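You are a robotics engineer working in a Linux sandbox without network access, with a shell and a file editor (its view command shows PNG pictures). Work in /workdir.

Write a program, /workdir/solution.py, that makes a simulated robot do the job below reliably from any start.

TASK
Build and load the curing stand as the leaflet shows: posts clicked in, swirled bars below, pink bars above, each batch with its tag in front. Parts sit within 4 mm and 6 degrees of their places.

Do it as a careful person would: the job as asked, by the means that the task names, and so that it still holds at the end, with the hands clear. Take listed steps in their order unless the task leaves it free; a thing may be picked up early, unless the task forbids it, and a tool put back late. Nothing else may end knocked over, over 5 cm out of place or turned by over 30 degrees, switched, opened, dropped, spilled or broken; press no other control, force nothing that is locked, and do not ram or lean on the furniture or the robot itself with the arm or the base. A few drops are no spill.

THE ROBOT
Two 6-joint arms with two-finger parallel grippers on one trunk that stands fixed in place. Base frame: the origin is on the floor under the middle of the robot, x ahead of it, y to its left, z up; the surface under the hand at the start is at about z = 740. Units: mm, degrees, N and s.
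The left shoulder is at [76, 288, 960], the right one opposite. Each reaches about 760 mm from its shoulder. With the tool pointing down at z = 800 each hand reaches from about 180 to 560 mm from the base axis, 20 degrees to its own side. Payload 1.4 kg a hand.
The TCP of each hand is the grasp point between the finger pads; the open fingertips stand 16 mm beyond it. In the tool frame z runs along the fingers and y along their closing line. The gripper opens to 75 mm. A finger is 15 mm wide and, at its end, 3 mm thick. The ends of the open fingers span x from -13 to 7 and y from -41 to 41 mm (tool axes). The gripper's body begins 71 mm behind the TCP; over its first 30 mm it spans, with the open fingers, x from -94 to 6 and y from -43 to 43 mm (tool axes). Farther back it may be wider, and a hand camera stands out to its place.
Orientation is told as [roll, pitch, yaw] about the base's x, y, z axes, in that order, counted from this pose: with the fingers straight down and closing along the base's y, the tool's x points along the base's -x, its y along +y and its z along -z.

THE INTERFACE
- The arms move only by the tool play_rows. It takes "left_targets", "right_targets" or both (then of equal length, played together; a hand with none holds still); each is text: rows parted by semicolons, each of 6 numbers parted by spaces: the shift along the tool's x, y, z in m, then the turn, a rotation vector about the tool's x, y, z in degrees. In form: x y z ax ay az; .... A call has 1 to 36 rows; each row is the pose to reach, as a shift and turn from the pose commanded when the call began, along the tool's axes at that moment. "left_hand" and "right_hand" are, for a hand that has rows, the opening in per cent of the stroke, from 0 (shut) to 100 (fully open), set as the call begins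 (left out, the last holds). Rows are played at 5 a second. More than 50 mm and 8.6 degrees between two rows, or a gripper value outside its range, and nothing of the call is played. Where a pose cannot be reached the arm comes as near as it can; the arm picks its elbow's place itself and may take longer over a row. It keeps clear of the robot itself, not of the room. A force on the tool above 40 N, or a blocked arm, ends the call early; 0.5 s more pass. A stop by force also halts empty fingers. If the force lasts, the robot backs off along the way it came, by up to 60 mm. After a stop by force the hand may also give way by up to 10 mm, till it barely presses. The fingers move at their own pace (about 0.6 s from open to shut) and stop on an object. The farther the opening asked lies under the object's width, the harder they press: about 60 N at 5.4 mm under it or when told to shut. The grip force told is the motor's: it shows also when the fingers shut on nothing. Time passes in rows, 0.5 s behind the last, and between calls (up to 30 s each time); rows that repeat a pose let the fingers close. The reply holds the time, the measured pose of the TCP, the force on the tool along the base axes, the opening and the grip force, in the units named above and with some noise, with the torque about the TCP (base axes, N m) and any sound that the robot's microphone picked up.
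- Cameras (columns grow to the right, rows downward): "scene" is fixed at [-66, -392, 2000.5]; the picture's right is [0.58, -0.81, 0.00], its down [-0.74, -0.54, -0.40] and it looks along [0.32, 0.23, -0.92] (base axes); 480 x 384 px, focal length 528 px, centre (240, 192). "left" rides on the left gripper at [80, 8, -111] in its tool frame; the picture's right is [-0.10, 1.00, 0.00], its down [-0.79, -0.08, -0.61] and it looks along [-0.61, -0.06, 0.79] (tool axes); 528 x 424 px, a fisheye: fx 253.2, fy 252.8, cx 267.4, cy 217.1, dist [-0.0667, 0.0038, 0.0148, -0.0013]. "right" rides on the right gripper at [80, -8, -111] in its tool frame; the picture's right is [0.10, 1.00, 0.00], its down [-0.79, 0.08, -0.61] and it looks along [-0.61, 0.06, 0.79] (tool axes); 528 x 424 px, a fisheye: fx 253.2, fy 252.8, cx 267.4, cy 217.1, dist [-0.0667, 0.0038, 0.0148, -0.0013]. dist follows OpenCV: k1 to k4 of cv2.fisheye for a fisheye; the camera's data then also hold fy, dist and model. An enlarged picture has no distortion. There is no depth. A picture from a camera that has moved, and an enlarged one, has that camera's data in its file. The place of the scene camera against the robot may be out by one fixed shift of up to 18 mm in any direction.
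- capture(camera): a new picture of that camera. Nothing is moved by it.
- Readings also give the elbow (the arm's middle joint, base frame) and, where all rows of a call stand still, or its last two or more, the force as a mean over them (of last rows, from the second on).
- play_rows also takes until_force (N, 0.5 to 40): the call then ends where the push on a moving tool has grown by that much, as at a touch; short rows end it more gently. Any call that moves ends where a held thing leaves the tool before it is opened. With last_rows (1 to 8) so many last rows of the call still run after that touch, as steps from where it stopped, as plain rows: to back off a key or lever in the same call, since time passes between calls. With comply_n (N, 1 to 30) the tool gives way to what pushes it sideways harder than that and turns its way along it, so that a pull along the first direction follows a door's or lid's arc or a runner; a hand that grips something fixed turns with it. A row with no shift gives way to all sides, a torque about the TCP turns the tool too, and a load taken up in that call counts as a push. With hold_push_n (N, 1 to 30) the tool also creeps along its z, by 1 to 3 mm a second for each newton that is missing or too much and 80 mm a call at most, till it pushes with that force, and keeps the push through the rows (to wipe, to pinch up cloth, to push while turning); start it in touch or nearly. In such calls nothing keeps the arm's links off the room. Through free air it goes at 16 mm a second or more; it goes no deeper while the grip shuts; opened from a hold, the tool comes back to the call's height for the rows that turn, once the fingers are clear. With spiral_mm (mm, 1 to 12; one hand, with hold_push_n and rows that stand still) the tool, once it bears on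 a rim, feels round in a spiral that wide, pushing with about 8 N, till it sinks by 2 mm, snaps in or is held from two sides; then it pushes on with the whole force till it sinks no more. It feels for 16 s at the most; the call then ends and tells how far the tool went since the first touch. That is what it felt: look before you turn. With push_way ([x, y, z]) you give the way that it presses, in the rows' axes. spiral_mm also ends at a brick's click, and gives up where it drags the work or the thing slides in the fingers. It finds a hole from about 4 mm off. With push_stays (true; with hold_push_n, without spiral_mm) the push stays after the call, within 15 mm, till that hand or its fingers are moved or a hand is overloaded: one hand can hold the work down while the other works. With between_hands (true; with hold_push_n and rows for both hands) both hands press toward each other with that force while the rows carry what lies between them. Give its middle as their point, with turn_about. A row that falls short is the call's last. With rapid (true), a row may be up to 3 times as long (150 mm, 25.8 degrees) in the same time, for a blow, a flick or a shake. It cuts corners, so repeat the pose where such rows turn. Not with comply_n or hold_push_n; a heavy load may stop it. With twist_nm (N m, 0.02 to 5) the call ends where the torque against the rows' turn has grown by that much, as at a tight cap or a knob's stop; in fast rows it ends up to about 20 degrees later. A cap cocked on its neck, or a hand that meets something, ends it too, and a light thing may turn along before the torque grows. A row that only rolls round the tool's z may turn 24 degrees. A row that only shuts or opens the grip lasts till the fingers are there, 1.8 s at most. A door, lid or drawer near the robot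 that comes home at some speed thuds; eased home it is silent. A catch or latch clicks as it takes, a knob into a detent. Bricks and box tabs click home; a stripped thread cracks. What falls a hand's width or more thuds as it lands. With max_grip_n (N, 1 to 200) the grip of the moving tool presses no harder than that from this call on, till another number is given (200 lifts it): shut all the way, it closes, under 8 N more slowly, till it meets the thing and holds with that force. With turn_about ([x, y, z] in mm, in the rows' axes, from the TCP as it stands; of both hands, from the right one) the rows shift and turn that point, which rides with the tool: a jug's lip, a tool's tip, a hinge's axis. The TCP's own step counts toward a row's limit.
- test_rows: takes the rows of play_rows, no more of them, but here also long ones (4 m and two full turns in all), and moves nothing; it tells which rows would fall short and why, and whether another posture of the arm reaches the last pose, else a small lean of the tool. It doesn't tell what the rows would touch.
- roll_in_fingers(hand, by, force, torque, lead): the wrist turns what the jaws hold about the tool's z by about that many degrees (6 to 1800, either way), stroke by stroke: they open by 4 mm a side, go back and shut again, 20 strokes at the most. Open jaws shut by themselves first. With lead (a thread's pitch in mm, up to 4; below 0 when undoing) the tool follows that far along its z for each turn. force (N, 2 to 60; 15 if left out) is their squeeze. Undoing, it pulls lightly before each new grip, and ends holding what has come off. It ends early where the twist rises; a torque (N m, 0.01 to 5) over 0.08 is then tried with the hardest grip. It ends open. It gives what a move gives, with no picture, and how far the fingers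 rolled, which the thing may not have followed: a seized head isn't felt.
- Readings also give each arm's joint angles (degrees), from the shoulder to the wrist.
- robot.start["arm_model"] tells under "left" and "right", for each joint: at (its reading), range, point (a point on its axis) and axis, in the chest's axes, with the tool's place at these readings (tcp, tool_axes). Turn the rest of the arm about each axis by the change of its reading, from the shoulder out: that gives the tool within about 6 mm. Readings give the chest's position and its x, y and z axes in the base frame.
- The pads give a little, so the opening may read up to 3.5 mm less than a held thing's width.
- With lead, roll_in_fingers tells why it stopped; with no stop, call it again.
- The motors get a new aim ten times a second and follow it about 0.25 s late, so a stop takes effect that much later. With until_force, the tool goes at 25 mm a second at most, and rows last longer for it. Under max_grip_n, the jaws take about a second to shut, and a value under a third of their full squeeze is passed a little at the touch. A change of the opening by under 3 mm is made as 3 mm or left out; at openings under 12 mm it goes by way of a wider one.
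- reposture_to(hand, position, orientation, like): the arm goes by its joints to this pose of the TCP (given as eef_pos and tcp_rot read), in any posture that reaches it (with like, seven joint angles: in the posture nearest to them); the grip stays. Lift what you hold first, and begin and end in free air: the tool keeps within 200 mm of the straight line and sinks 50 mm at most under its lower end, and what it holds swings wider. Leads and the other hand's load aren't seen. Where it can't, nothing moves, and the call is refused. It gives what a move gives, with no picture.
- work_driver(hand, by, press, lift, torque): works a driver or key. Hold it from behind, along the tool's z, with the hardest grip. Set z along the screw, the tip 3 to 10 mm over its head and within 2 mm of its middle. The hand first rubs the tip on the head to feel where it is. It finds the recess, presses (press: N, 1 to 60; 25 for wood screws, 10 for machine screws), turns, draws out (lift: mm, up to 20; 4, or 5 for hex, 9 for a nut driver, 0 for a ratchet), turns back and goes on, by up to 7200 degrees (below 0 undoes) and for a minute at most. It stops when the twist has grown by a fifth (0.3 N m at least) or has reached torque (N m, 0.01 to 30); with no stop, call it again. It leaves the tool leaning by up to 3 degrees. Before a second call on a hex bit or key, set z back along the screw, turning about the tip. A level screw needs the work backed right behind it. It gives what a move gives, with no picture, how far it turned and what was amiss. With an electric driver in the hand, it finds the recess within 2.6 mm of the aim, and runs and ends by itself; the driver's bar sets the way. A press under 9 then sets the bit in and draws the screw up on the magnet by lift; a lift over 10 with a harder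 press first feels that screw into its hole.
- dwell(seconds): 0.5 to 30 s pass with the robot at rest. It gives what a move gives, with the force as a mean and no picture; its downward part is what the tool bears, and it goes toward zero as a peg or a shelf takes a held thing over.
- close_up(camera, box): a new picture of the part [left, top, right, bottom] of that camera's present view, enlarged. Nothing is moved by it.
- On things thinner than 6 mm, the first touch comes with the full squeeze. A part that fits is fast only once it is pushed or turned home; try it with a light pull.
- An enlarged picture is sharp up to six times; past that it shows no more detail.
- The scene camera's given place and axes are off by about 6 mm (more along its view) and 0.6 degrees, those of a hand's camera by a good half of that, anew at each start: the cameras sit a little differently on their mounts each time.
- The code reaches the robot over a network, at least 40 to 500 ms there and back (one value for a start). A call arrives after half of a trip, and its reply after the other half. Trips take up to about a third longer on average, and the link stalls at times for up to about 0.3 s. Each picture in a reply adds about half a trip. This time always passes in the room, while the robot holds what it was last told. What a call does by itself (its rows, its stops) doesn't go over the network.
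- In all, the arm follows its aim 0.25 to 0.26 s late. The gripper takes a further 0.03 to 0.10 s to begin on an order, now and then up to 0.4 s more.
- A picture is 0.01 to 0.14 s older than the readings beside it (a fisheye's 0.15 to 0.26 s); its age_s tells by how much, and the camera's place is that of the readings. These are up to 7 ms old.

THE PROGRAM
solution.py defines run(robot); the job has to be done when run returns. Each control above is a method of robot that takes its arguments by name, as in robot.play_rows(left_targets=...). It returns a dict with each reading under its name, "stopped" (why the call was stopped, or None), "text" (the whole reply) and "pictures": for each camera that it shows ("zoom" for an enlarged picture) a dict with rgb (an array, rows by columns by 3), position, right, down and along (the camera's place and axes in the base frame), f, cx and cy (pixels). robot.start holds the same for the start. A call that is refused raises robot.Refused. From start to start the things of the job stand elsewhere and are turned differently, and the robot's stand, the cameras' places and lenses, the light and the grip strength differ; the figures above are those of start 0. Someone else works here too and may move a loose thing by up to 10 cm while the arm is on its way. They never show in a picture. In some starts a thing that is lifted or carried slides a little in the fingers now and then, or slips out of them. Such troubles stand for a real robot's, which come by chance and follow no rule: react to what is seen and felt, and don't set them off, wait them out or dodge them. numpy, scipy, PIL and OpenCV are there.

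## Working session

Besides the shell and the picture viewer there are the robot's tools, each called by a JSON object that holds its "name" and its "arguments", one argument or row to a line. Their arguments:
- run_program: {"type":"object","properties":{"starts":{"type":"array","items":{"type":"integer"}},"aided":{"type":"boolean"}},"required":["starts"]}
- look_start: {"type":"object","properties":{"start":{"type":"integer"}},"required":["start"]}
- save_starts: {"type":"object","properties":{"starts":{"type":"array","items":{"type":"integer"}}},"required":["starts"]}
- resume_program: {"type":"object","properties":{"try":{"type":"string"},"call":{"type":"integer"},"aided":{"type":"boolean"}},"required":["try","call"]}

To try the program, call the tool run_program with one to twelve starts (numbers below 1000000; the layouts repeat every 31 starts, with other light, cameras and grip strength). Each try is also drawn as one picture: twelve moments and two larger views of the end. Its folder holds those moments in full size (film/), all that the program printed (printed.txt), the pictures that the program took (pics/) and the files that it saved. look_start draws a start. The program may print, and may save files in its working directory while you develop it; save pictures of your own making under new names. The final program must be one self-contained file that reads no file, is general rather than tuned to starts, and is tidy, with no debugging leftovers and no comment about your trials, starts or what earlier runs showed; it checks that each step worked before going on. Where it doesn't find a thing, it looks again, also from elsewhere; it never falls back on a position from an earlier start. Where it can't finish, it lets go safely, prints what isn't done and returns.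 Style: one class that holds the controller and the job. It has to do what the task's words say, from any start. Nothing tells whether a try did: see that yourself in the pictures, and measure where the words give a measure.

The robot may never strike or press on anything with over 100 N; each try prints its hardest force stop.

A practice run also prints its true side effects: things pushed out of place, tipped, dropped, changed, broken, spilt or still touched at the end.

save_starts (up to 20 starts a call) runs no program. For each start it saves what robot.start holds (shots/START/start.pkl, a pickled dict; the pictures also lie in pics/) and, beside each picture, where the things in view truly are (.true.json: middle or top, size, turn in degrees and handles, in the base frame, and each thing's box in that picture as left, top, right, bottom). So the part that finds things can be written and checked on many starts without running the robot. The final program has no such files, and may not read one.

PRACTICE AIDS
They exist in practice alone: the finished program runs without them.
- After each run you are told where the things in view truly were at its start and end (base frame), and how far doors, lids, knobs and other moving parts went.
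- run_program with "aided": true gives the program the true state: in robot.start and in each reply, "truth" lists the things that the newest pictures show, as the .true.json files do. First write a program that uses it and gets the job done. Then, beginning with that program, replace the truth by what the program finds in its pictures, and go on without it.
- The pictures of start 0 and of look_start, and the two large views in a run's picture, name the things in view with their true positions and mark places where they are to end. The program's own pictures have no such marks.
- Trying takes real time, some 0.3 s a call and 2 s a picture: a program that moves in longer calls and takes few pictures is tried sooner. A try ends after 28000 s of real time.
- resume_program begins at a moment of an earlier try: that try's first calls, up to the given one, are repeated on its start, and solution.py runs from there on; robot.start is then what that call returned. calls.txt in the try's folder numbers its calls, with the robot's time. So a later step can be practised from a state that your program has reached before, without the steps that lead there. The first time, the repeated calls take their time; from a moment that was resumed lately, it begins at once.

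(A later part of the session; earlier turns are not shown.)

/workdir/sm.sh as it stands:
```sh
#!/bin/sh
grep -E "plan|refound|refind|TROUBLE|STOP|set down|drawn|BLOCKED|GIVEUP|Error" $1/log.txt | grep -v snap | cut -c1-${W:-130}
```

{"name": "run_program", "arguments": {
  "starts": [20,21,22,23,24,25,26,27,28,29,30,188]
}}

```text
start 20: the program ran to its end; ended at 514 s after 257 calls; force stops 0; side effects: none; picture: runs/061_start20/film.png
truly, at the start (base frame, mm): bottom slatted shelf middle [452.0, 27.0, 748.0], turned 89.0 degrees; green-ended shelf middle [284.0, 10.0, 748.0], turned -90.0 degrees; swirled soap bar middle [245.0, 270.0, 770.0], turned -99.0 degrees; swirled soap bar middle [316.0, 301.0, 770.0], turned -95.0 degrees; swirled soap bar middle [381.0, 309.0, 770.0], turned -82.0 degrees; swirled soap bar middle [435.0, 295.0, 770.0], turned -95.0 degrees; swirled soap bar middle [500.0, 307.0, 770.0], turned -88.0 degrees; swirled soap bar middle [584.0, 281.0, 770.0], turned -109.0 degrees; batch tag middle [559.0, 172.0, 764.0], turned -87.0 degrees; rose clay soap bar middle [261.0, -278.0, 770.0], turned -84.0 degrees; rose clay soap bar middle [328.0, -246.0, 770.0], turned -94.0 degrees; rose clay soap bar middle [387.0, -210.0, 770.0], turned -95.0 degrees; rose clay soap bar middle [450.0, -205.0, 770.0], turned -87.0 degrees; rose clay soap bar middle [501.0, -253.0, 770.0], turned -91.0 degrees; rose clay soap bar middle [570.0, -235.0, 770.0], turned -68.0 degrees; batch tag middle [574.0, -97.0, 764.0], turned -87.0 degrees
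truly, at the end (base frame, mm): bottom slatted shelf middle [452.0, 26.0, 748.0], turned 89.0 degrees; green-ended shelf middle [284.0, 10.0, 748.0], turned -90.0 degrees; swirled soap bar middle [440.0, -94.0, 778.0], turned -1.0 degrees; swirled soap bar middle [442.0, -46.0, 778.0], turned 180.0 degrees; swirled soap bar middle [441.0, 2.0, 778.0], turned -1.0 degrees; swirled soap bar middle [441.0, 51.0, 778.0], turned 179.0 degrees; swirled soap bar middle [442.0, 98.0, 778.0], turned 0.0 degrees; swirled soap bar middle [442.0, 147.0, 778.0], turned 180.0 degrees; batch tag middle [368.0, 30.0, 741.0], turned -91.0 degrees; rose clay soap bar middle [261.0, -278.0, 770.0], turned -84.0 degrees; rose clay soap bar middle [328.0, -246.0, 770.0], turned -94.0 degrees; rose clay soap bar middle [387.0, -210.0, 770.0], turned -95.0 degrees; rose clay soap bar middle [450.0, -205.0, 770.0], turned -87.0 degrees; rose clay soap bar middle [501.0, -253.0, 770.0], turned -91.0 degrees; rose clay soap bar middle [570.0, -235.0, 770.0], turned -68.0 degrees; batch tag middle [574.0, -98.0, 764.0], turned -87.0 degrees
Stopped because no arm reaches. Not in place: swirl tag (1), post (4), green shelf (1), pink bar (6), rose tag (1).

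start 21: the program ran to its end; ended at 1809 s after 874 calls; force stops 0; side effects: none; picture: runs/061_start21/film.png
truly, at the start (base frame, mm): bottom slatted shelf middle [403.0, 20.0, 748.0], turned -90.0 degrees; green-ended shelf middle [251.0, 40.0, 748.0], turned -90.0 degrees; swirled soap bar middle [190.0, 305.0, 770.0], turned -85.0 degrees; swirled soap bar middle [277.0, 313.0, 770.0], turned -103.0 degrees; swirled soap bar middle [334.0, 275.0, 770.0], turned -88.0 degrees; swirled soap bar middle [391.0, 272.0, 770.0], turned -85.0 degrees; swirled soap bar middle [454.0, 295.0, 770.0], turned -91.0 degrees; swirled soap bar middle [543.0, 313.0, 770.0], turned -83.0 degrees; batch tag middle [533.0, 175.0, 764.0], turned -89.0 degrees; rose clay soap bar middle [208.0, -210.0, 770.0], turned -117.0 degrees; rose clay soap bar middle [276.0, -218.0, 770.0], turned -91.0 degrees; rose clay soap bar middle [326.0, -262.0, 770.0], turned -98.0 degrees; rose clay soap bar middle [390.0, -251.0, 770.0], turned -97.0 degrees; rose clay soap bar middle [447.0, -219.0, 770.0], turned -85.0 degrees; rose clay soap bar middle [527.0, -231.0, 770.0], turned -103.0 degrees; batch tag middle [539.0, -95.0, 764.0], turned -89.0 degrees
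truly, at the end (base frame, mm): bottom slatted shelf middle [404.0, 20.0, 748.0], turned -90.0 degrees; green-ended shelf middle [404.0, 19.0, 851.0], turned -90.0 degrees; swirled soap bar middle [412.0, 140.0, 778.0], turned 180.0 degrees; swirled soap bar middle [414.0, -101.0, 778.0], turned 179.0 degrees; swirled soap bar middle [412.0, -52.0, 778.0], turned -1.0 degrees; swirled soap bar middle [412.0, -5.0, 778.0], turned 0.0 degrees; swirled soap bar middle [412.0, 44.0, 778.0], turned -1.0 degrees; swirled soap bar middle [415.0, 91.0, 778.0], turned 0.0 degrees; batch tag middle [348.0, 21.0, 763.0], turned -90.0 degrees; rose clay soap bar middle [412.0, 140.0, 880.0], turned 0.0 degrees; rose clay soap bar middle [413.0, 92.0, 880.0], turned 0.0 degrees; rose clay soap bar middle [413.0, 45.0, 880.0], turned -180.0 degrees; rose clay soap bar middle [412.0, -4.0, 880.0], turned -180.0 degrees; rose clay soap bar middle [412.0, -53.0, 880.0], turned 0.0 degrees; rose clay soap bar middle [412.0, -100.0, 880.0], turned -180.0 degrees; batch tag middle [346.0, 18.0, 865.0], turned -90.0 degrees
The stand is built and loaded.

start 22: the program ran to its end; ended at 1068 s after 638 calls; force stops 0; side effects: none; picture: runs/061_start22/film.png
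truly, at the start (base frame, mm): bottom slatted shelf middle [403.0, 40.0, 748.0], turned -91.0 degrees; green-ended shelf middle [230.0, 20.0, 748.0], turned -90.0 degrees; swirled soap bar middle [195.0, 292.0, 770.0], turned -92.0 degrees; swirled soap bar middle [244.0, 257.0, 770.0], turned -87.0 degrees; swirled soap bar middle [305.0, 278.0, 770.0], turned -81.0 degrees; swirled soap bar middle [393.0, 297.0, 770.0], turned -78.0 degrees; swirled soap bar middle [452.0, 284.0, 770.0], turned -90.0 degrees; swirled soap bar middle [517.0, 311.0, 770.0], turned -88.0 degrees; batch tag middle [528.0, 166.0, 764.0], turned -91.0 degrees; rose clay soap bar middle [306.0, -323.0, 770.0], turned -104.0 degrees; rose clay soap bar middle [224.0, -234.0, 770.0], turned -88.0 degrees; rose clay soap bar middle [307.0, -213.0, 770.0], turned -74.0 degrees; rose clay soap bar middle [390.0, -217.0, 770.0], turned -65.0 degrees; rose clay soap bar middle [451.0, -213.0, 770.0], turned -88.0 degrees; rose clay soap bar middle [529.0, -257.0, 770.0], turned -92.0 degrees; batch tag middle [522.0, -104.0, 764.0], turned -91.0 degrees
truly, at the end (base frame, mm): bottom slatted shelf middle [403.0, 40.0, 748.0], turned -91.0 degrees; green-ended shelf middle [230.0, 20.0, 748.0], turned -90.0 degrees; swirled soap bar middle [411.0, 161.0, 778.0], turned -1.0 degrees; swirled soap bar middle [410.0, -81.0, 778.0], turned -1.0 degrees; swirled soap bar middle [410.0, -32.0, 778.0], turned -1.0 degrees; swirled soap bar middle [413.0, 15.0, 778.0], turned -1.0 degrees; swirled soap bar middle [412.0, 63.0, 778.0], turned -1.0 degrees; swirled soap bar middle [411.0, 112.0, 778.0], turned -1.0 degrees; batch tag middle [345.0, 42.0, 763.0], turned -91.0 degrees; rose clay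 soap bar middle [306.0, -323.0, 770.0], turned -104.0 degrees; rose clay soap bar middle [224.0, -234.0, 770.0], turned -88.0 degrees; rose clay soap bar middle [307.0, -213.0, 770.0], turned -74.0 degrees; rose clay soap bar middle [390.0, -217.0, 770.0], turned -65.0 degrees; rose clay soap bar middle [451.0, -213.0, 770.0], turned -88.0 degrees; rose clay soap bar middle [529.0, -257.0, 770.0], turned -92.0 degrees; batch tag middle [519.0, -108.0, 770.0], turned -93.0 degrees
Stopped because the rose tag does not stand. Not in place: post (4), green shelf (1), pink bar (6), rose tag (1).

start 23: the program ran to its end; ended at 1252 s after 669 calls; force stops 0; side effects: none; picture: runs/061_start23/film.png
truly, at the start (base frame, mm): bottom slatted shelf middle [465.0, 95.0, 748.0], turned -90.0 degrees; green-ended shelf middle [300.0, 74.0, 748.0], turned -94.0 degrees; swirled soap bar middle [263.0, 310.0, 770.0], turned -90.0 degrees; swirled soap bar middle [330.0, 369.0, 770.0], turned -87.0 degrees; swirled soap bar middle [384.0, 330.0, 770.0], turned -81.0 degrees; swirled soap bar middle [450.0, 355.0, 770.0], turned -83.0 degrees; swirled soap bar middle [512.0, 326.0, 770.0], turned -86.0 degrees; swirled soap bar middle [586.0, 316.0, 770.0], turned -67.0 degrees; batch tag middle [574.0, 204.0, 764.0], turned -84.0 degrees; rose clay soap bar middle [251.0, -218.0, 770.0], turned -60.0 degrees; rose clay soap bar middle [325.0, -199.0, 770.0], turned -87.0 degrees; rose clay soap bar middle [373.0, -165.0, 770.0], turned -90.0 degrees; rose clay soap bar middle [436.0, -145.0, 770.0], turned -98.0 degrees; rose clay soap bar middle [488.0, -149.0, 770.0], turned -85.0 degrees; rose clay soap bar middle [543.0, -181.0, 770.0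], turned -91.0 degrees; batch tag middle [602.0, -65.0, 764.0], turned -84.0 degrees
truly, at the end (base frame, mm): bottom slatted shelf middle [465.0, 95.0, 748.0], turned -90.0 degrees; green-ended shelf middle [465.0, 95.0, 851.0], turned -90.0 degrees; swirled soap bar middle [471.0, -24.0, 778.0], turned 0.0 degrees; swirled soap bar middle [474.0, 23.0, 778.0], turned 180.0 degrees; swirled soap bar middle [474.0, 71.0, 778.0], turned 0.0 degrees; swirled soap bar middle [476.0, 120.0, 778.0], turned 0.0 degrees; swirled soap bar middle [473.0, 167.0, 778.0], turned 0.0 degrees; swirled soap bar middle [474.0, 213.0, 778.0], turned -1.0 degrees; batch tag middle [409.0, 95.0, 763.0], turned -90.0 degrees; rose clay soap bar middle [474.0, 215.0, 880.0], turned 0.0 degrees; rose clay soap bar middle [472.0, 167.0, 880.0], turned 0.0 degrees; rose clay soap bar middle [475.0, 119.0, 880.0], turned 0.0 degrees; rose clay soap bar middle [476.0, 71.0, 880.0], turned 180.0 degrees; rose clay soap bar middle [474.0, 24.0, 880.0], turned -180.0 degrees; rose clay soap bar middle [473.0, -24.0, 880.0], turned -180.0 degrees; batch tag middle [407.0, 95.0, 865.0], turned -91.0 degrees
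The stand is built and loaded.

start 24: the program ran to its end; ended at 1550 s after 838 calls; force stops 0; side effects: none; picture: runs/061_start24/film.png
truly, at the start (base frame, mm): bottom slatted shelf middle [405.0, -28.0, 748.0], turned -89.0 degrees; green-ended shelf middle [242.0, -25.0, 748.0], turned -91.0 degrees; swirled soap bar middle [213.0, 265.0, 770.0], turned -88.0 degrees; swirled soap bar middle [273.0, 227.0, 770.0], turned -77.0 degrees; swirled soap bar middle [330.0, 226.0, 770.0], turned -87.0 degrees; swirled soap bar middle [388.0, 237.0, 770.0], turned -108.0 degrees; swirled soap bar middle [450.0, 237.0, 770.0], turned -84.0 degrees; swirled soap bar middle [551.0, 243.0, 770.0], turned -71.0 degrees; batch tag middle [516.0, 121.0, 764.0], turned -90.0 degrees; rose clay soap bar middle [218.0, -265.0, 770.0], turned -99.0 degrees; rose clay soap bar middle [274.0, -279.0, 770.0], turned -91.0 degrees; rose clay soap bar middle [339.0, -311.0, 770.0], turned -92.0 degrees; rose clay soap bar middle [386.0, -261.0, 770.0], turned -87.0 degrees; rose clay soap bar middle [456.0, -317.0, 770.0], turned -87.0 degrees; rose clay soap bar middle [507.0, -312.0, 770.0], turned -95.0 degrees; batch tag middle [515.0, -149.0, 764.0], turned -90.0 degrees
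truly, at the end (base frame, mm): bottom slatted shelf middle [405.0, -28.0, 748.0], turned -89.0 degrees; green-ended shelf middle [405.0, -28.0, 851.0], turned -89.0 degrees; swirled soap bar middle [415.0, -148.0, 778.0], turned -179.0 degrees; swirled soap bar middle [415.0, -100.0, 778.0], turned 1.0 degrees; swirled soap bar middle [414.0, -54.0, 778.0], turned 1.0 degrees; swirled soap bar middle [411.0, -3.0, 778.0], turned -179.0 degrees; swirled soap bar middle [410.0, 44.0, 778.0], turned 1.0 degrees; swirled soap bar middle [411.0, 91.0, 778.0], turned 1.0 degrees; batch tag middle [348.0, -29.0, 763.0], turned -89.0 degrees; rose clay soap bar middle [413.0, 44.0, 880.0], turned -179.0 degrees; rose clay soap bar middle [413.0, -2.0, 880.0], turned 1.0 degrees; rose clay soap bar middle [414.0, -51.0, 880.0], turned -179.0 degrees; rose clay soap bar middle [412.0, 94.0, 880.0], turned -179.0 degrees; rose clay soap bar middle [414.0, -98.0, 880.0], turned -179.0 degrees; rose clay soap bar middle [415.0, -148.0, 880.0], turned -179.0 degrees; batch tag middle [347.0, -28.0, 865.0], turned -89.0 degrees
The stand is built and loaded.

start 25: the program ran to its end; ended at 506 s after 241 calls; force stops 0; side effects: none; picture: runs/061_start25/film.png
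truly, at the start (base frame, mm): bottom slatted shelf middle [455.0, 29.0, 748.0], turned -89.0 degrees; green-ended shelf middle [289.0, 23.0, 748.0], turned -92.0 degrees; swirled soap bar middle [240.0, 285.0, 770.0], turned -87.0 degrees; swirled soap bar middle [321.0, 311.0, 770.0], turned -67.0 degrees; swirled soap bar middle [387.0, 259.0, 770.0], turned -100.0 degrees; swirled soap bar middle [444.0, 292.0, 770.0], turned -91.0 degrees; swirled soap bar middle [496.0, 261.0, 770.0], turned -96.0 degrees; swirled soap bar middle [583.0, 306.0, 770.0], turned -92.0 degrees; batch tag middle [575.0, 173.0, 764.0], turned -89.0 degrees; rose clay soap bar middle [242.0, -232.0, 770.0], turned -74.0 degrees; rose clay soap bar middle [326.0, -276.0, 770.0], turned -82.0 degrees; rose clay soap bar middle [382.0, -240.0, 770.0], turned -95.0 degrees; rose clay soap bar middle [434.0, -256.0, 770.0], turned -84.0 degrees; rose clay soap bar middle [503.0, -264.0, 770.0], turned -110.0 degrees; rose clay soap bar middle [609.0, -241.0, 770.0], turned -87.0 degrees; batch tag middle [581.0, -97.0, 764.0], turned -89.0 degrees
truly, at the end (base frame, mm): bottom slatted shelf middle [455.0, 28.0, 748.0], turned -89.0 degrees; green-ended shelf middle [289.0, 23.0, 748.0], turned -92.0 degrees; swirled soap bar middle [463.0, -90.0, 778.0], turned -180.0 degrees; swirled soap bar middle [464.0, -44.0, 778.0], turned 1.0 degrees; swirled soap bar middle [462.0, 4.0, 778.0], turned -180.0 degrees; swirled soap bar middle [462.0, 52.0, 778.0], turned 1.0 degrees; swirled soap bar middle [460.0, 101.0, 778.0], turned -180.0 degrees; swirled soap bar middle [462.0, 148.0, 778.0], turned 0.0 degrees; batch tag middle [575.0, 173.0, 764.0], turned -89.0 degrees; rose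 clay soap bar middle [242.0, -232.0, 770.0], turned -74.0 degrees; rose clay soap bar middle [326.0, -276.0, 770.0], turned -82.0 degrees; rose clay soap bar middle [382.0, -240.0, 770.0], turned -95.0 degrees; rose clay soap bar middle [434.0, -256.0, 770.0], turned -84.0 degrees; rose clay soap bar middle [503.0, -264.0, 770.0], turned -110.0 degrees; rose clay soap bar middle [609.0, -241.0, 770.0], turned -87.0 degrees; batch tag middle [581.0, -97.0, 764.0], turned -89.0 degrees
Stopped because the swirl tag was not found again. Not in place: swirl tag (1), post (4), green shelf (1), pink bar (6), rose tag (1).

start 26: the program ran to its end; ended at 1226 s after 647 calls; force stops 0; side effects: none; picture: runs/061_start26/film.png
truly, at the start (base frame, mm): bottom slatted shelf middle [420.0, -74.0, 748.0], turned -90.0 degrees; green-ended shelf middle [268.0, -65.0, 748.0], turned -90.0 degrees; swirled soap bar middle [207.0, 181.0, 770.0], turned -94.0 degrees; swirled soap bar middle [268.0, 172.0, 770.0], turned -94.0 degrees; swirled soap bar middle [328.0, 173.0, 770.0], turned -74.0 degrees; swirled soap bar middle [385.0, 163.0, 770.0], turned -92.0 degrees; swirled soap bar middle [453.0, 193.0, 770.0], turned -104.0 degrees; swirled soap bar middle [589.0, 179.0, 770.0], turned -75.0 degrees; batch tag middle [525.0, 71.0, 764.0], turned -89.0 degrees; rose clay soap bar middle [210.0, -327.0, 770.0], turned -65.0 degrees; rose clay soap bar middle [278.0, -315.0, 770.0], turned -92.0 degrees; rose clay soap bar middle [335.0, -307.0, 770.0], turned -91.0 degrees; rose clay soap bar middle [391.0, -306.0, 770.0], turned -103.0 degrees; rose clay soap bar middle [452.0, -314.0, 770.0], turned -99.0 degrees; rose clay soap bar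 middle [523.0, -304.0, 770.0], turned -63.0 degrees; batch tag middle [532.0, -199.0, 764.0], turned -89.0 degrees
truly, at the end (base frame, mm): bottom slatted shelf middle [420.0, -73.0, 748.0], turned -90.0 degrees; green-ended shelf middle [420.0, -74.0, 851.0], turned -90.0 degrees; swirled soap bar middle [427.0, -97.0, 778.0], turned 0.0 degrees; swirled soap bar middle [429.0, -193.0, 778.0], turned 180.0 degrees; swirled soap bar middle [427.0, -146.0, 778.0], turned -180.0 degrees; swirled soap bar middle [429.0, -51.0, 778.0], turned 0.0 degrees; swirled soap bar middle [430.0, -3.0, 778.0], turned 180.0 degrees; swirled soap bar middle [429.0, 46.0, 778.0], turned 0.0 degrees; batch tag middle [363.0, -72.0, 763.0], turned -90.0 degrees; rose clay soap bar middle [427.0, -193.0, 880.0], turned 0.0 degrees; rose clay soap bar middle [428.0, 47.0, 880.0], turned 0.0 degrees; rose clay soap bar middle [428.0, 0.0, 880.0], turned 0.0 degrees; rose clay soap bar middle [428.0, -48.0, 880.0], turned 0.0 degrees; rose clay soap bar middle [428.0, -97.0, 880.0], turned 0.0 degrees; rose clay soap bar middle [427.0, -146.0, 880.0], turned 0.0 degrees; batch tag middle [363.0, -73.0, 865.0], turned -90.0 degrees
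The stand is built and loaded.

start 27: the program ran to its end; ended at 1336 s after 786 calls; force stops 0; side effects: none; picture: runs/061_start27/film.png
truly, at the start (base frame, mm): bottom slatted shelf middle [462.0, 16.0, 748.0], turned -90.0 degrees; green-ended shelf middle [295.0, 29.0, 748.0], turned -90.0 degrees; swirled soap bar middle [254.0, 284.0, 770.0], turned -88.0 degrees; swirled soap bar middle [326.0, 291.0, 770.0], turned -95.0 degrees; swirled soap bar middle [383.0, 298.0, 770.0], turned -92.0 degrees; swirled soap bar middle [434.0, 300.0, 770.0], turned -99.0 degrees; swirled soap bar middle [504.0, 277.0, 770.0], turned -80.0 degrees; swirled soap bar middle [638.0, 285.0, 770.0], turned -72.0 degrees; batch tag middle [585.0, 179.0, 764.0], turned -91.0 degrees; rose clay soap bar middle [253.0, -207.0, 770.0], turned -80.0 degrees; rose clay soap bar middle [316.0, -221.0, 770.0], turned -81.0 degrees; rose clay soap bar middle [368.0, -246.0, 770.0], turned -88.0 degrees; rose clay soap bar middle [445.0, -237.0, 770.0], turned -95.0 degrees; rose clay soap bar middle [501.0, -233.0, 770.0], turned -94.0 degrees; rose clay soap bar middle [594.0, -211.0, 770.0], turned -75.0 degrees; batch tag middle [578.0, -91.0, 764.0], turned -91.0 degrees
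truly, at the end (base frame, mm): bottom slatted shelf middle [461.0, 13.0, 748.0], turned -90.0 degrees; green-ended shelf middle [461.0, 14.0, 851.0], turned -90.0 degrees; swirled soap bar middle [468.0, -107.0, 778.0], turned 0.0 degrees; swirled soap bar middle [469.0, -58.0, 778.0], turned 180.0 degrees; swirled soap bar middle [469.0, -12.0, 778.0], turned -1.0 degrees; swirled soap bar middle [470.0, 36.0, 778.0], turned 180.0 degrees; swirled soap bar middle [471.0, 84.0, 778.0], turned -1.0 degrees; swirled soap bar middle [472.0, 133.0, 778.0], turned -1.0 degrees; batch tag middle [403.0, 14.0, 763.0], turned -90.0 degrees; rose clay soap bar middle [471.0, 135.0, 880.0], turned 0.0 degrees; rose clay soap bar middle [470.0, 87.0, 880.0], turned 0.0 degrees; rose clay soap bar middle [472.0, 38.0, 880.0], turned 180.0 degrees; rose clay soap bar middle [470.0, -11.0, 880.0], turned 180.0 degrees; rose clay soap bar middle [470.0, -59.0, 880.0], turned -180.0 degrees; rose clay soap bar middle [469.0, -106.0, 880.0], turned 180.0 degrees; batch tag middle [403.0, 13.0, 865.0], turned -90.0 degrees
The stand is built and loaded.

start 28: the program ran to its end; ended at 1493 s after 768 calls; force stops 0; side effects: none; picture: runs/061_start28/film.png
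truly, at the start (base frame, mm): bottom slatted shelf middle [407.0, -55.0, 748.0], turned -91.0 degrees; green-ended shelf middle [242.0, -66.0, 748.0], turned -92.0 degrees; swirled soap bar middle [186.0, 178.0, 770.0], turned -97.0 degrees; swirled soap bar middle [275.0, 199.0, 770.0], turned -98.0 degrees; swirled soap bar middle [337.0, 194.0, 770.0], turned -84.0 degrees; swirled soap bar middle [394.0, 196.0, 770.0], turned -97.0 degrees; swirled soap bar middle [447.0, 177.0, 770.0], turned -84.0 degrees; swirled soap bar middle [620.0, 130.0, 770.0], turned -102.0 degrees; batch tag middle [517.0, 66.0, 764.0], turned -90.0 degrees; rose clay soap bar middle [200.0, -335.0, 770.0], turned -87.0 degrees; rose clay soap bar middle [269.0, -296.0, 770.0], turned -93.0 degrees; rose clay soap bar middle [332.0, -359.0, 770.0], turned -96.0 degrees; rose clay soap bar middle [399.0, -307.0, 770.0], turned -93.0 degrees; rose clay soap bar middle [450.0, -283.0, 770.0], turned -89.0 degrees; rose clay soap bar middle [533.0, -317.0, 770.0], turned -117.0 degrees; batch tag middle [516.0, -204.0, 764.0], turned -90.0 degrees
truly, at the end (base frame, mm): bottom slatted shelf middle [407.0, -55.0, 748.0], turned -91.0 degrees; green-ended shelf middle [407.0, -55.0, 851.0], turned -91.0 degrees; swirled soap bar middle [416.0, 18.0, 778.0], turned -1.0 degrees; swirled soap bar middle [414.0, -175.0, 778.0], turned 179.0 degrees; swirled soap bar middle [415.0, -129.0, 778.0], turned 179.0 degrees; swirled soap bar middle [417.0, -78.0, 778.0], turned 179.0 degrees; swirled soap bar middle [415.0, -33.0, 778.0], turned -1.0 degrees; swirled soap bar middle [415.0, 66.0, 778.0], turned -1.0 degrees; batch tag middle [351.0, -54.0, 763.0], turned -91.0 degrees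; rose clay soap bar middle [413.0, -175.0, 880.0], turned 180.0 degrees; rose clay soap bar middle [418.0, 65.0, 880.0], turned 180.0 degrees; rose clay soap bar middle [416.0, 18.0, 880.0], turned 180.0 degrees; rose clay soap bar middle [416.0, -29.0, 880.0], turned 0.0 degrees; rose clay soap bar middle [414.0, -79.0, 880.0], turned 0.0 degrees; rose clay soap bar middle [415.0, -126.0, 880.0], turned 180.0 degrees; batch tag middle [349.0, -53.0, 865.0], turned -90.0 degrees
The stand is built and loaded.

start 29: the program ran to its end; ended at 1345 s after 709 calls; force stops 0; side effects: none; picture: runs/061_start29/film.png
truly, at the start (base frame, mm): bottom slatted shelf middle [407.0, -5.0, 748.0], turned -89.0 degrees; green-ended shelf middle [254.0, -20.0, 748.0], turned -90.0 degrees; swirled soap bar middle [186.0, 233.0, 770.0], turned -85.0 degrees; swirled soap bar middle [274.0, 255.0, 770.0], turned -75.0 degrees; swirled soap bar middle [339.0, 233.0, 770.0], turned -95.0 degrees; swirled soap bar middle [390.0, 261.0, 770.0], turned -91.0 degrees; swirled soap bar middle [437.0, 248.0, 770.0], turned -89.0 degrees; swirled soap bar middle [517.0, 249.0, 770.0], turned -97.0 degrees; batch tag middle [533.0, 115.0, 764.0], turned -90.0 degrees; rose clay soap bar middle [220.0, -295.0, 770.0], turned -86.0 degrees; rose clay soap bar middle [270.0, -275.0, 770.0], turned -95.0 degrees; rose clay soap bar middle [328.0, -253.0, 770.0], turned -103.0 degrees; rose clay soap bar middle [405.0, -265.0, 770.0], turned -88.0 degrees; rose clay soap bar middle [459.0, -237.0, 770.0], turned -96.0 degrees; rose clay soap bar middle [547.0, -296.0, 770.0], turned -74.0 degrees; batch tag middle [533.0, -155.0, 764.0], turned -90.0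 degrees
truly, at the end (base frame, mm): bottom slatted shelf middle [404.0, -7.0, 748.0], turned -90.0 degrees; green-ended shelf middle [253.0, -26.0, 748.0], turned -90.0 degrees; swirled soap bar middle [413.0, 112.0, 778.0], turned 179.0 degrees; swirled soap bar middle [411.0, -128.0, 778.0], turned 0.0 degrees; swirled soap bar middle [414.0, -79.0, 778.0], turned 0.0 degrees; swirled soap bar middle [412.0, -31.0, 778.0], turned -1.0 degrees; swirled soap bar middle [412.0, 17.0, 778.0], turned -1.0 degrees; swirled soap bar middle [412.0, 65.0, 778.0], turned 179.0 degrees; batch tag middle [346.0, -6.0, 763.0], turned -90.0 degrees; rose clay soap bar middle [220.0, -295.0, 770.0], turned -86.0 degrees; rose clay soap bar middle [270.0, -275.0, 770.0], turned -95.0 degrees; rose clay soap bar middle [328.0, -253.0, 770.0], turned -103.0 degrees; rose clay soap bar middle [405.0, -265.0, 770.0], turned -88.0 degrees; rose clay soap bar middle [459.0, -237.0, 770.0], turned -96.0 degrees; rose clay soap bar middle [547.0, -296.0, 770.0], turned -74.0 degrees; batch tag middle [331.0, 241.0, 758.0], turned -88.0 degrees
Stopped because no arm reaches. Not in place: green shelf (1), pink bar (6), rose tag (1).

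start 30: the program ran to its end; ended at 1350 s after 860 calls; force stops 0; side effects: none; picture: runs/061_start30/film.png
truly, at the start (base frame, mm): bottom slatted shelf middle [415.0, 80.0, 748.0], turned -90.0 degrees; green-ended shelf middle [240.0, 68.0, 748.0], turned -91.0 degrees; swirled soap bar middle [197.0, 332.0, 770.0], turned -107.0 degrees; swirled soap bar middle [282.0, 317.0, 770.0], turned -92.0 degrees; swirled soap bar middle [329.0, 322.0, 770.0], turned -87.0 degrees; swirled soap bar middle [386.0, 327.0, 770.0], turned -83.0 degrees; swirled soap bar middle [456.0, 365.0, 770.0], turned -93.0 degrees; swirled soap bar middle [535.0, 317.0, 770.0], turned -107.0 degrees; batch tag middle [536.0, 222.0, 764.0], turned -93.0 degrees; rose clay soap bar middle [199.0, -202.0, 770.0], turned -65.0 degrees; rose clay soap bar middle [273.0, -216.0, 770.0], turned -99.0 degrees; rose clay soap bar middle [345.0, -220.0, 770.0], turned -90.0 degrees; rose clay soap bar middle [392.0, -169.0, 770.0], turned -95.0 degrees; rose clay soap bar middle [448.0, -148.0, 770.0], turned -85.0 degrees; rose clay soap bar middle [562.0, -180.0, 770.0], turned -100.0 degrees; batch tag middle [519.0, -48.0, 764.0], turned -93.0 degrees
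truly, at the end (base frame, mm): bottom slatted shelf middle [415.0, 78.0, 748.0], turned -90.0 degrees; green-ended shelf middle [415.0, 79.0, 851.0], turned -90.0 degrees; swirled soap bar middle [426.0, 200.0, 778.0], turned 180.0 degrees; swirled soap bar middle [424.0, -43.0, 778.0], turned 0.0 degrees; swirled soap bar middle [422.0, 5.0, 778.0], turned -1.0 degrees; swirled soap bar middle [424.0, 53.0, 778.0], turned 0.0 degrees; swirled soap bar middle [423.0, 102.0, 778.0], turned -1.0 degrees; swirled soap bar middle [422.0, 151.0, 778.0], turned 179.0 degrees; batch tag middle [359.0, 79.0, 763.0], turned -90.0 degrees; rose clay soap bar middle [424.0, -40.0, 880.0], turned -180.0 degrees; rose clay soap bar middle [424.0, 198.0, 880.0], turned 0.0 degrees; rose clay soap bar middle [423.0, 150.0, 880.0], turned 0.0 degrees; rose clay soap bar middle [425.0, 104.0, 880.0], turned 180.0 degrees; rose clay soap bar middle [425.0, 56.0, 880.0], turned -180.0 degrees; rose clay soap bar middle [422.0, 7.0, 880.0], turned -180.0 degrees; batch tag middle [357.0, 78.0, 865.0], turned -90.0 degrees
The stand is built and loaded.

start 188: the program ran to its end; ended at 1315 s after 735 calls; force stops 0; side effects: none; picture: runs/061_start188/film.png
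truly, at the start (base frame, mm): bottom slatted shelf middle [415.0, -20.0, 748.0], turned -90.0 degrees; green-ended shelf middle [267.0, -7.0, 748.0], turned -90.0 degrees; swirled soap bar middle [199.0, 224.0, 770.0], turned -78.0 degrees; swirled soap bar middle [279.0, 245.0, 770.0], turned -85.0 degrees; swirled soap bar middle [339.0, 235.0, 770.0], turned -92.0 degrees; swirled soap bar middle [395.0, 262.0, 770.0], turned -81.0 degrees; swirled soap bar middle [450.0, 240.0, 770.0], turned -95.0 degrees; swirled soap bar middle [562.0, 241.0, 770.0], turned -77.0 degrees; batch tag middle [525.0, 100.0, 764.0], turned -87.0 degrees; rose clay soap bar middle [200.0, -275.0, 770.0], turned -95.0 degrees; rose clay soap bar middle [278.0, -255.0, 770.0], turned -85.0 degrees; rose clay soap bar middle [338.0, -300.0, 770.0], turned -92.0 degrees; rose clay soap bar middle [397.0, -304.0, 770.0], turned -86.0 degrees; rose clay soap bar middle [450.0, -297.0, 770.0], turned -87.0 degrees; rose clay soap bar middle [519.0, -273.0, 770.0], turned -93.0 degrees; batch tag middle [537.0, -170.0, 764.0], turned -87.0 degrees
truly, at the end (base frame, mm): bottom slatted shelf middle [415.0, -20.0, 748.0], turned -90.0 degrees; green-ended shelf middle [415.0, -20.0, 851.0], turned -90.0 degrees; swirled soap bar middle [423.0, 100.0, 778.0], turned 0.0 degrees; swirled soap bar middle [425.0, -139.0, 778.0], turned -180.0 degrees; swirled soap bar middle [423.0, -92.0, 778.0], turned 0.0 degrees; swirled soap bar middle [424.0, -44.0, 778.0], turned 0.0 degrees; swirled soap bar middle [425.0, 4.0, 778.0], turned -180.0 degrees; swirled soap bar middle [424.0, 52.0, 778.0], turned 0.0 degrees; batch tag middle [358.0, -20.0, 763.0], turned -90.0 degrees; rose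 clay soap bar middle [425.0, -139.0, 880.0], turned 180.0 degrees; rose clay soap bar middle [425.0, 101.0, 880.0], turned 1.0 degrees; rose clay soap bar middle [423.0, 52.0, 880.0], turned -180.0 degrees; rose clay soap bar middle [423.0, 5.0, 880.0], turned -180.0 degrees; rose clay soap bar middle [423.0, -42.0, 880.0], turned -179.0 degrees; rose clay soap bar middle [423.0, -91.0, 880.0], turned 1.0 degrees; batch tag middle [357.0, -19.0, 865.0], turned -89.0 degrees
The stand is built and loaded.
```

{"name": "look_start", "arguments": {
  "start": 20
}}

```text
t: 0.0
left_eef_pos: [284.5, 174.0, 1025.1]
left_tcp_rot: [-0.7, -0.1, -0.3]
left_wrist_force: [0.0, 0.3, -0.4]
left_wrist_torque: [-0.02, -0.02, -0.02]
left_opening: 75.1
left_grip_force: 0.1
left_joint angles: [24.8, 5.8, 0.0, 88.2, 85.7, 89.4, 24.5]
left_elbow: [101.9, 279.9, 1223.0]
right_eef_pos: [265.3, -52.7, 959.4]
right_tcp_rot: [0.7, 0.3, 0.7]
right_wrist_force: [0.4, 0.2, 0.0]
right_wrist_torque: [0.05, 0.04, 0.01]
right_opening: 75.1
right_grip_force: 0.0
right_joint angles: [44.5, 17.3, 0.0, 89.3, 73.1, 89.3, 43.8]
right_elbow: [130.2, -230.8, 1212.2]
chest position: [-0.0, -0.2, 960.0]
chest axes: [[1.0, 0.0004, 0.0], [-0.0004, 1.0, 0.0], [0.0, 0.0, 1.0]]
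pictures: runs/062_start20/pics/000_scene.png, runs/062_start20/pics/000_right.png, runs/062_start20/pics/000_left.png
```

View /workdir/runs/061_start20/film.png

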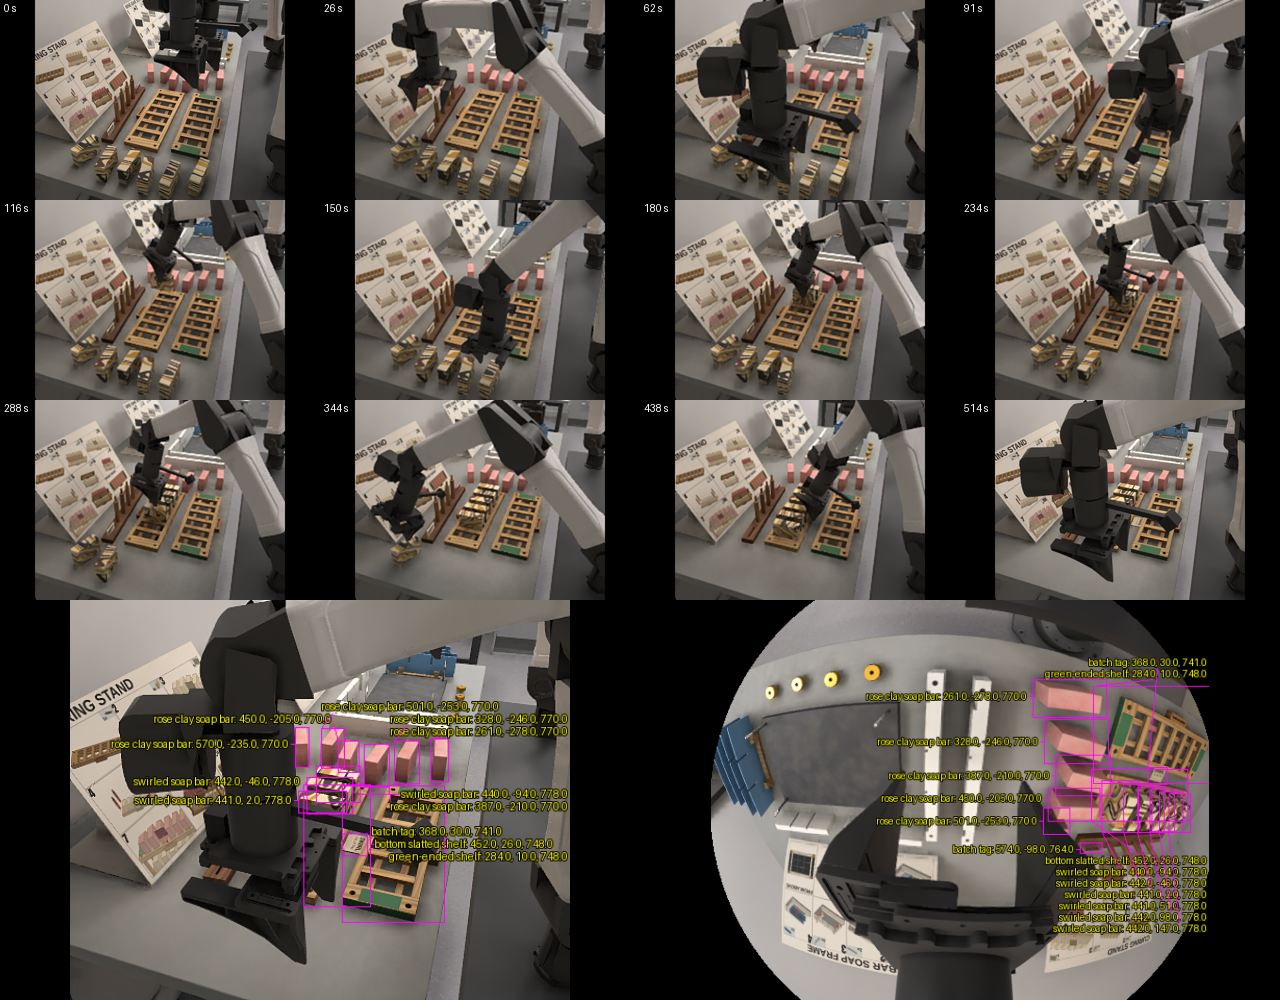

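View /workdir/runs/062_start20/pics/000_scene.png

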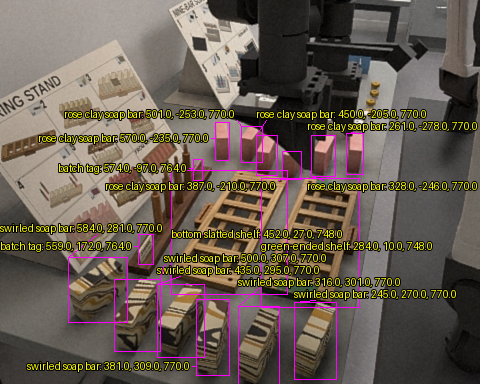

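View /workdir/runs/062_start20/pics/000_left.png

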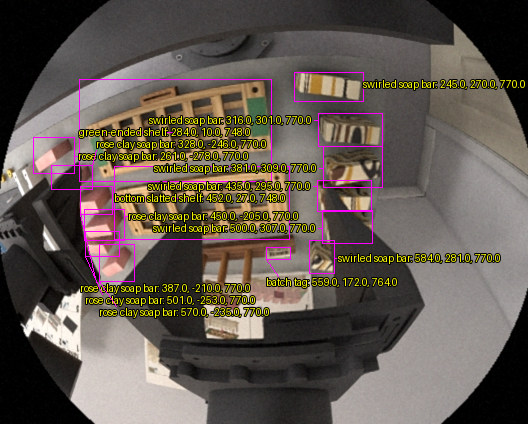

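```bash
cd /workdir && ls v | head -80; ls shots | tr '\n' ' '; ls runs/062_start20/pics
```

```text
a.png
all.png
b.png
leaf.png
leaf2.png
m.jpg
m1.jpg
s0_hands.png
s0_scene.png
s1_hands.png
s1_scene.png
s2_hands.png
s2_scene.png
s3_hands.png
s3_scene.png
t0.png
t1.png
t2.png
t3.png
t4.png
t5.png
0 1 2 3 4 5 6 7 8 9 000_left.json
000_left.png
000_right.json
000_right.png
000_scene.json
000_scene.png
```

View /workdir/v/leaf.png

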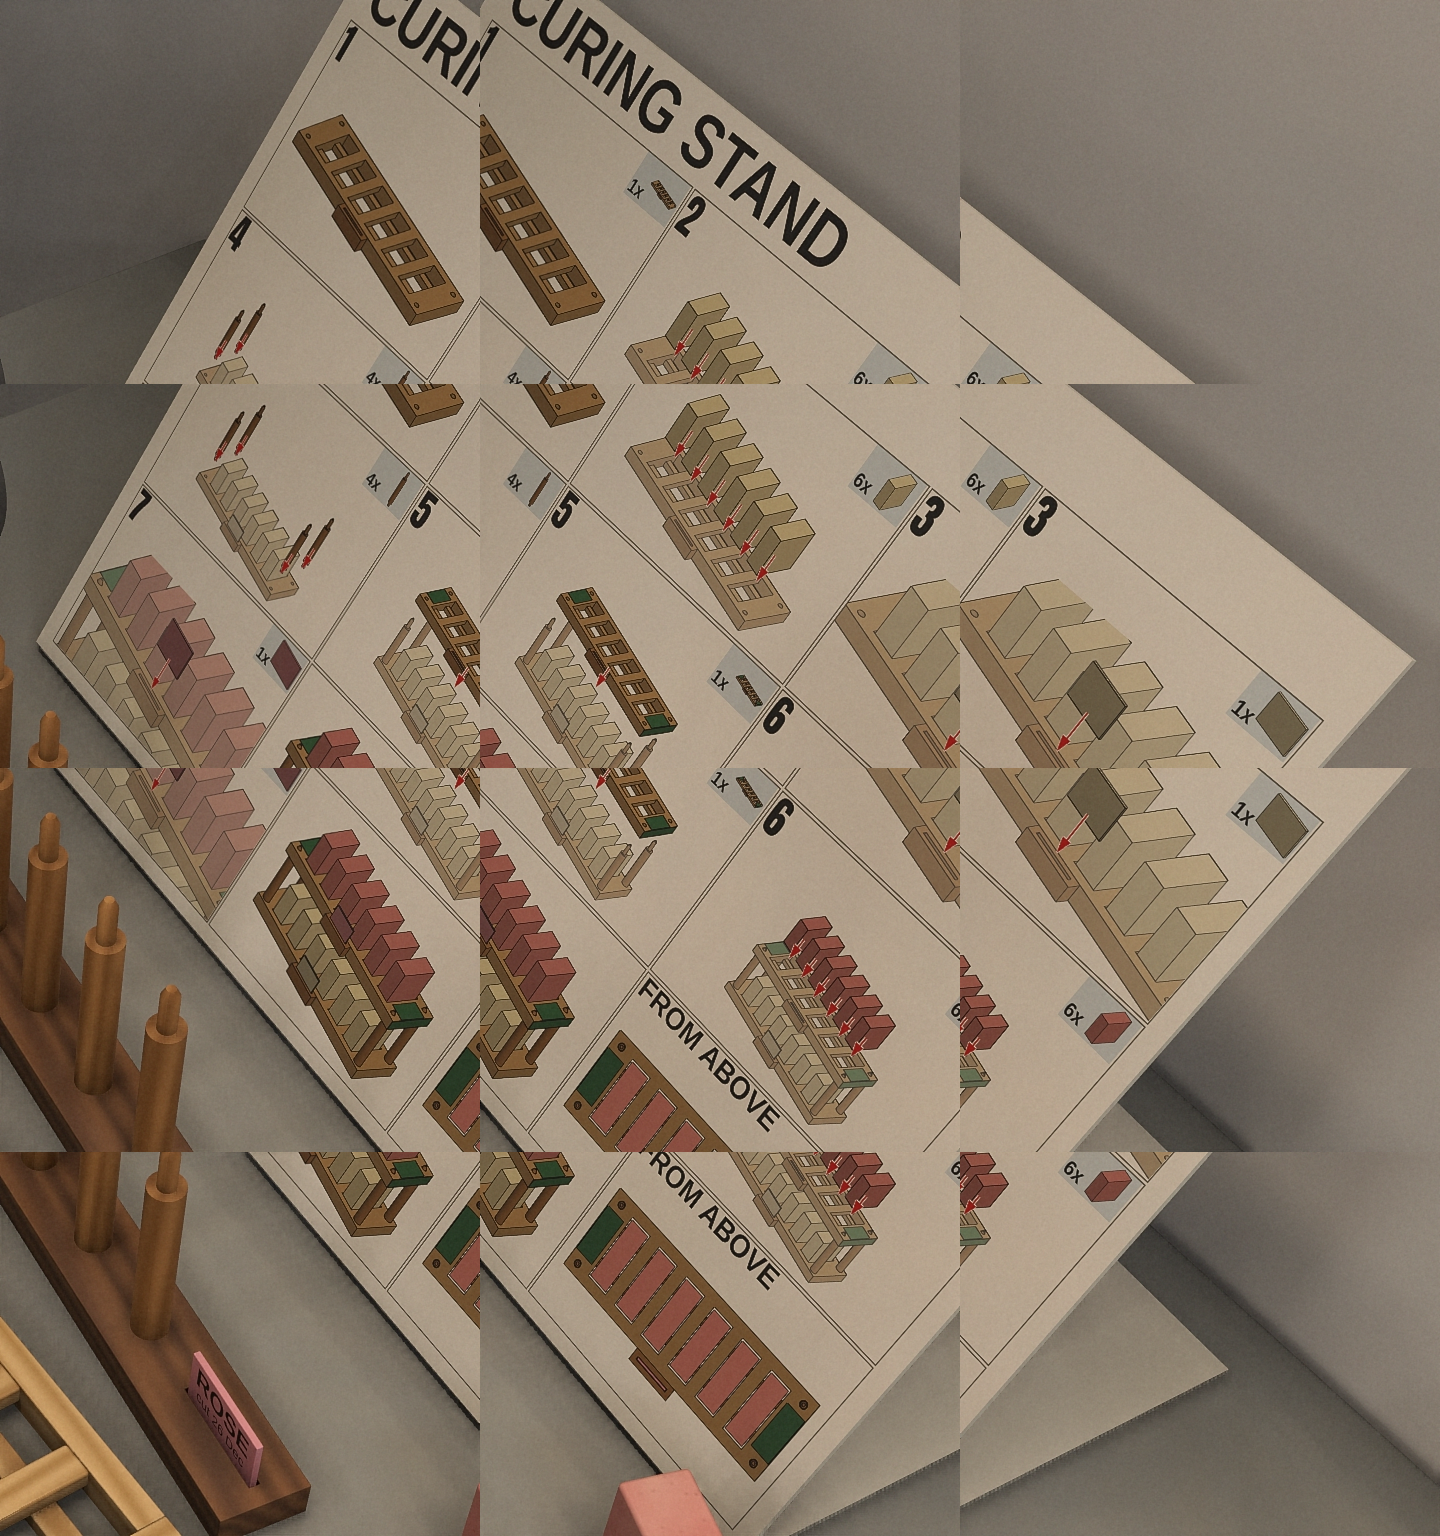

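View /workdir/v/leaf2.png

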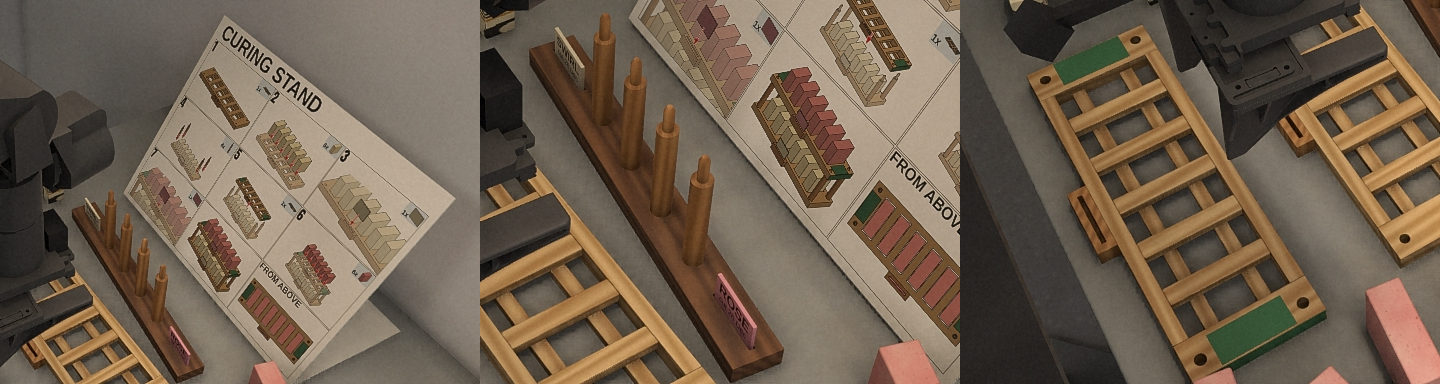

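```bash
cd /workdir && for s in 22 25 29; do echo == $s; W=150 sh sm.sh runs/061_start$s | tail -n +7 | head -16; done
```

```text
== 22
159 359 plan swirled bar 7 left turn 0 0 tilt 10.00 lean -14 at [0.00 0.00 22.0] open 41 spare 2 [3.1 20.0] J3 143.49
187 430 plan swirl tag 19 left turn 0 0 tilt 20.00 lean -6 at [0.00 0.00 13.0] open 60 spare 8 [3.7 3.0] J3 77.37
250 520 plan rose tag 20 right turn 0 0 tilt 25.00 lean 0 at [0.00 -15.0 13.0] open 27 spare 8 [12.0 5.9] J3 65.00
301 608 TROUBLE the rose tag does not stand
339 657 TROUBLE the rose tag does not stand
377 706 TROUBLE the rose tag does not stand
419 762 TROUBLE the rose tag does not stand
461 816 TROUBLE the rose tag does not stand
499 866 TROUBLE the rose tag does not stand
544 926 TROUBLE the rose tag does not stand
586 982 TROUBLE the rose tag does not stand
630 1040 TROUBLE the rose tag does not stand
630 1040 GIVEUP the rose tag does not stand
== 25
117 254 plan swirled bar 10 left turn 0 0 tilt 10.00 lean 0 at [0.00 0.00 13.0] open 48 spare 8 [10.0 9.7] J3 116.73
144 299 plan swirled bar 9 left turn 0 0 tilt 10.00 lean 0 at [0.00 0.00 13.0] open 44 spare 8 [8.0 8.7] J3 101.22
169 343 plan swirled bar 7 left turn 0 0 tilt 10.00 lean 0 at [0.00 0.00 13.0] open 52 spare 8 [12.0 20.0] J3 84.03
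195 387 plan swirled bar 11 left turn 0 0 tilt 10.00 lean 7 at [0.00 0.00 13.0] open 52 spare 8 [9.4 20.0] J3 59.67
220 433 plan swirl tag 19 left turn 0 0 tilt 20.00 lean -6 at [0.00 0.00 13.0] open 60 spare 8 [3.8 3.0] J3 67.45
222 440 TROUBLE the swirl tag is not where it was
225 449 plan swirl tag 19 left turn 0 0 tilt 25.00 lean -6 at [0.00 0.00 13.0] open 58 spare 8 [2.77 2.70] J3 76.26
228 458 TROUBLE the swirl tag is not where it was
235 478 refound swirl tag 0.73 [564.6 163.0 763.3] 3.11 [('swirl tag', 0.71), ('swirl tag', 0.73)]
237 485 refound swirl tag 0.71 [564.6 162.7 763.0] 4.02 [('swirl tag', 0.71), ('swirl tag', 0.71)]
239 493 refound swirl tag 0.71 [564.4 162.6 763.2] 3.58 [('swirl tag', 0.69), ('swirl tag', 0.71)]
239 493 GIVEUP the swirl tag was not found again
== 29
203 374 plan swirled bar 12 left turn 180 0 tilt 0.00 lean 21 at [-20.0 0.00 8.0] open 41 spare 0.50 [3.7 20.0] J3 142.28
220 405 drawn [26.0 15.0 0.00] 27.60
222 410 TROUBLE the fingers have no good hold of the swirled bar
231 440 refound swirled bar 0.94 [190.1 240.6 770.0] -86.64 [('swirled bar', 0.82), ('swirled bar', 0.82), ('swirled bar', 0.94), ('swirled bar', 0.94
231 440 plan swirled bar 12 left turn 180 0 tilt 10.00 lean 17 at [0.00 0.00 8.0] open 48 spare 2 [7.5 20.0] J3 141.85
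240 471 drawn [26.0 15.0 0.00] 27.60
242 476 TROUBLE the fingers have no good hold of the swirled bar
251 507 refound swirled bar 0.89 [204.7 255.2 770.0] -88.11 [('swirled bar', 0.88), ('swirled bar', 0.87), ('swirled bar', 0.89), ('swirled bar', 0.89
251 507 plan swirled bar 12 left turn 180 0 tilt 10.00 lean 14 at [0.00 0.00 13.0] open 52 spare 5 [6.9 20.0] J3 143.41
281 586 plan swirl tag 19 left turn 0 0 tilt 20.00 lean -6 at [0.00 0.00 13.0] open 60 spare 8 [3.8 3.0] J3 74.37
316 634 plan rose tag 20 right turn 0 0 tilt 30.00 lean 0 at [0.00 -15.0 13.0] open 16 spare 8 [6.5 5.6] J3 68.09
322 655 plan rose tag 20 right turn 0 0 tilt 30.00 lean 0 at [0.00 -15.0 13.0] open 16 spare 8 [6.5 5.6] J3 69.07
351 698 plan post 6 left turn -27.87 -21.50 tilt 22.00 lean 0 at [0.00 0.00 68.0] open 32 spare 8 [5.0 6.7] J3 53.53
392 776 plan post 3 right turn 23.29 19.21 tilt 15.00 lean 0 at [0.00 0.00 68.0] open 32 spare 8 [5.2 4.8] J3 47.67
460 884 plan post 5 left turn -32.82 -26.13 tilt 29.00 lean 0 at [0.00 0.00 68.0] open 40 spare 8 [7.8 6.8] J3 56.77
510 966 plan post 4 right turn 27.83 24.68 tilt 22.00 lean 0 at [0.00 0.00 68.0] open 40 spare 8 [7.9 20.0] J3 56.05
```

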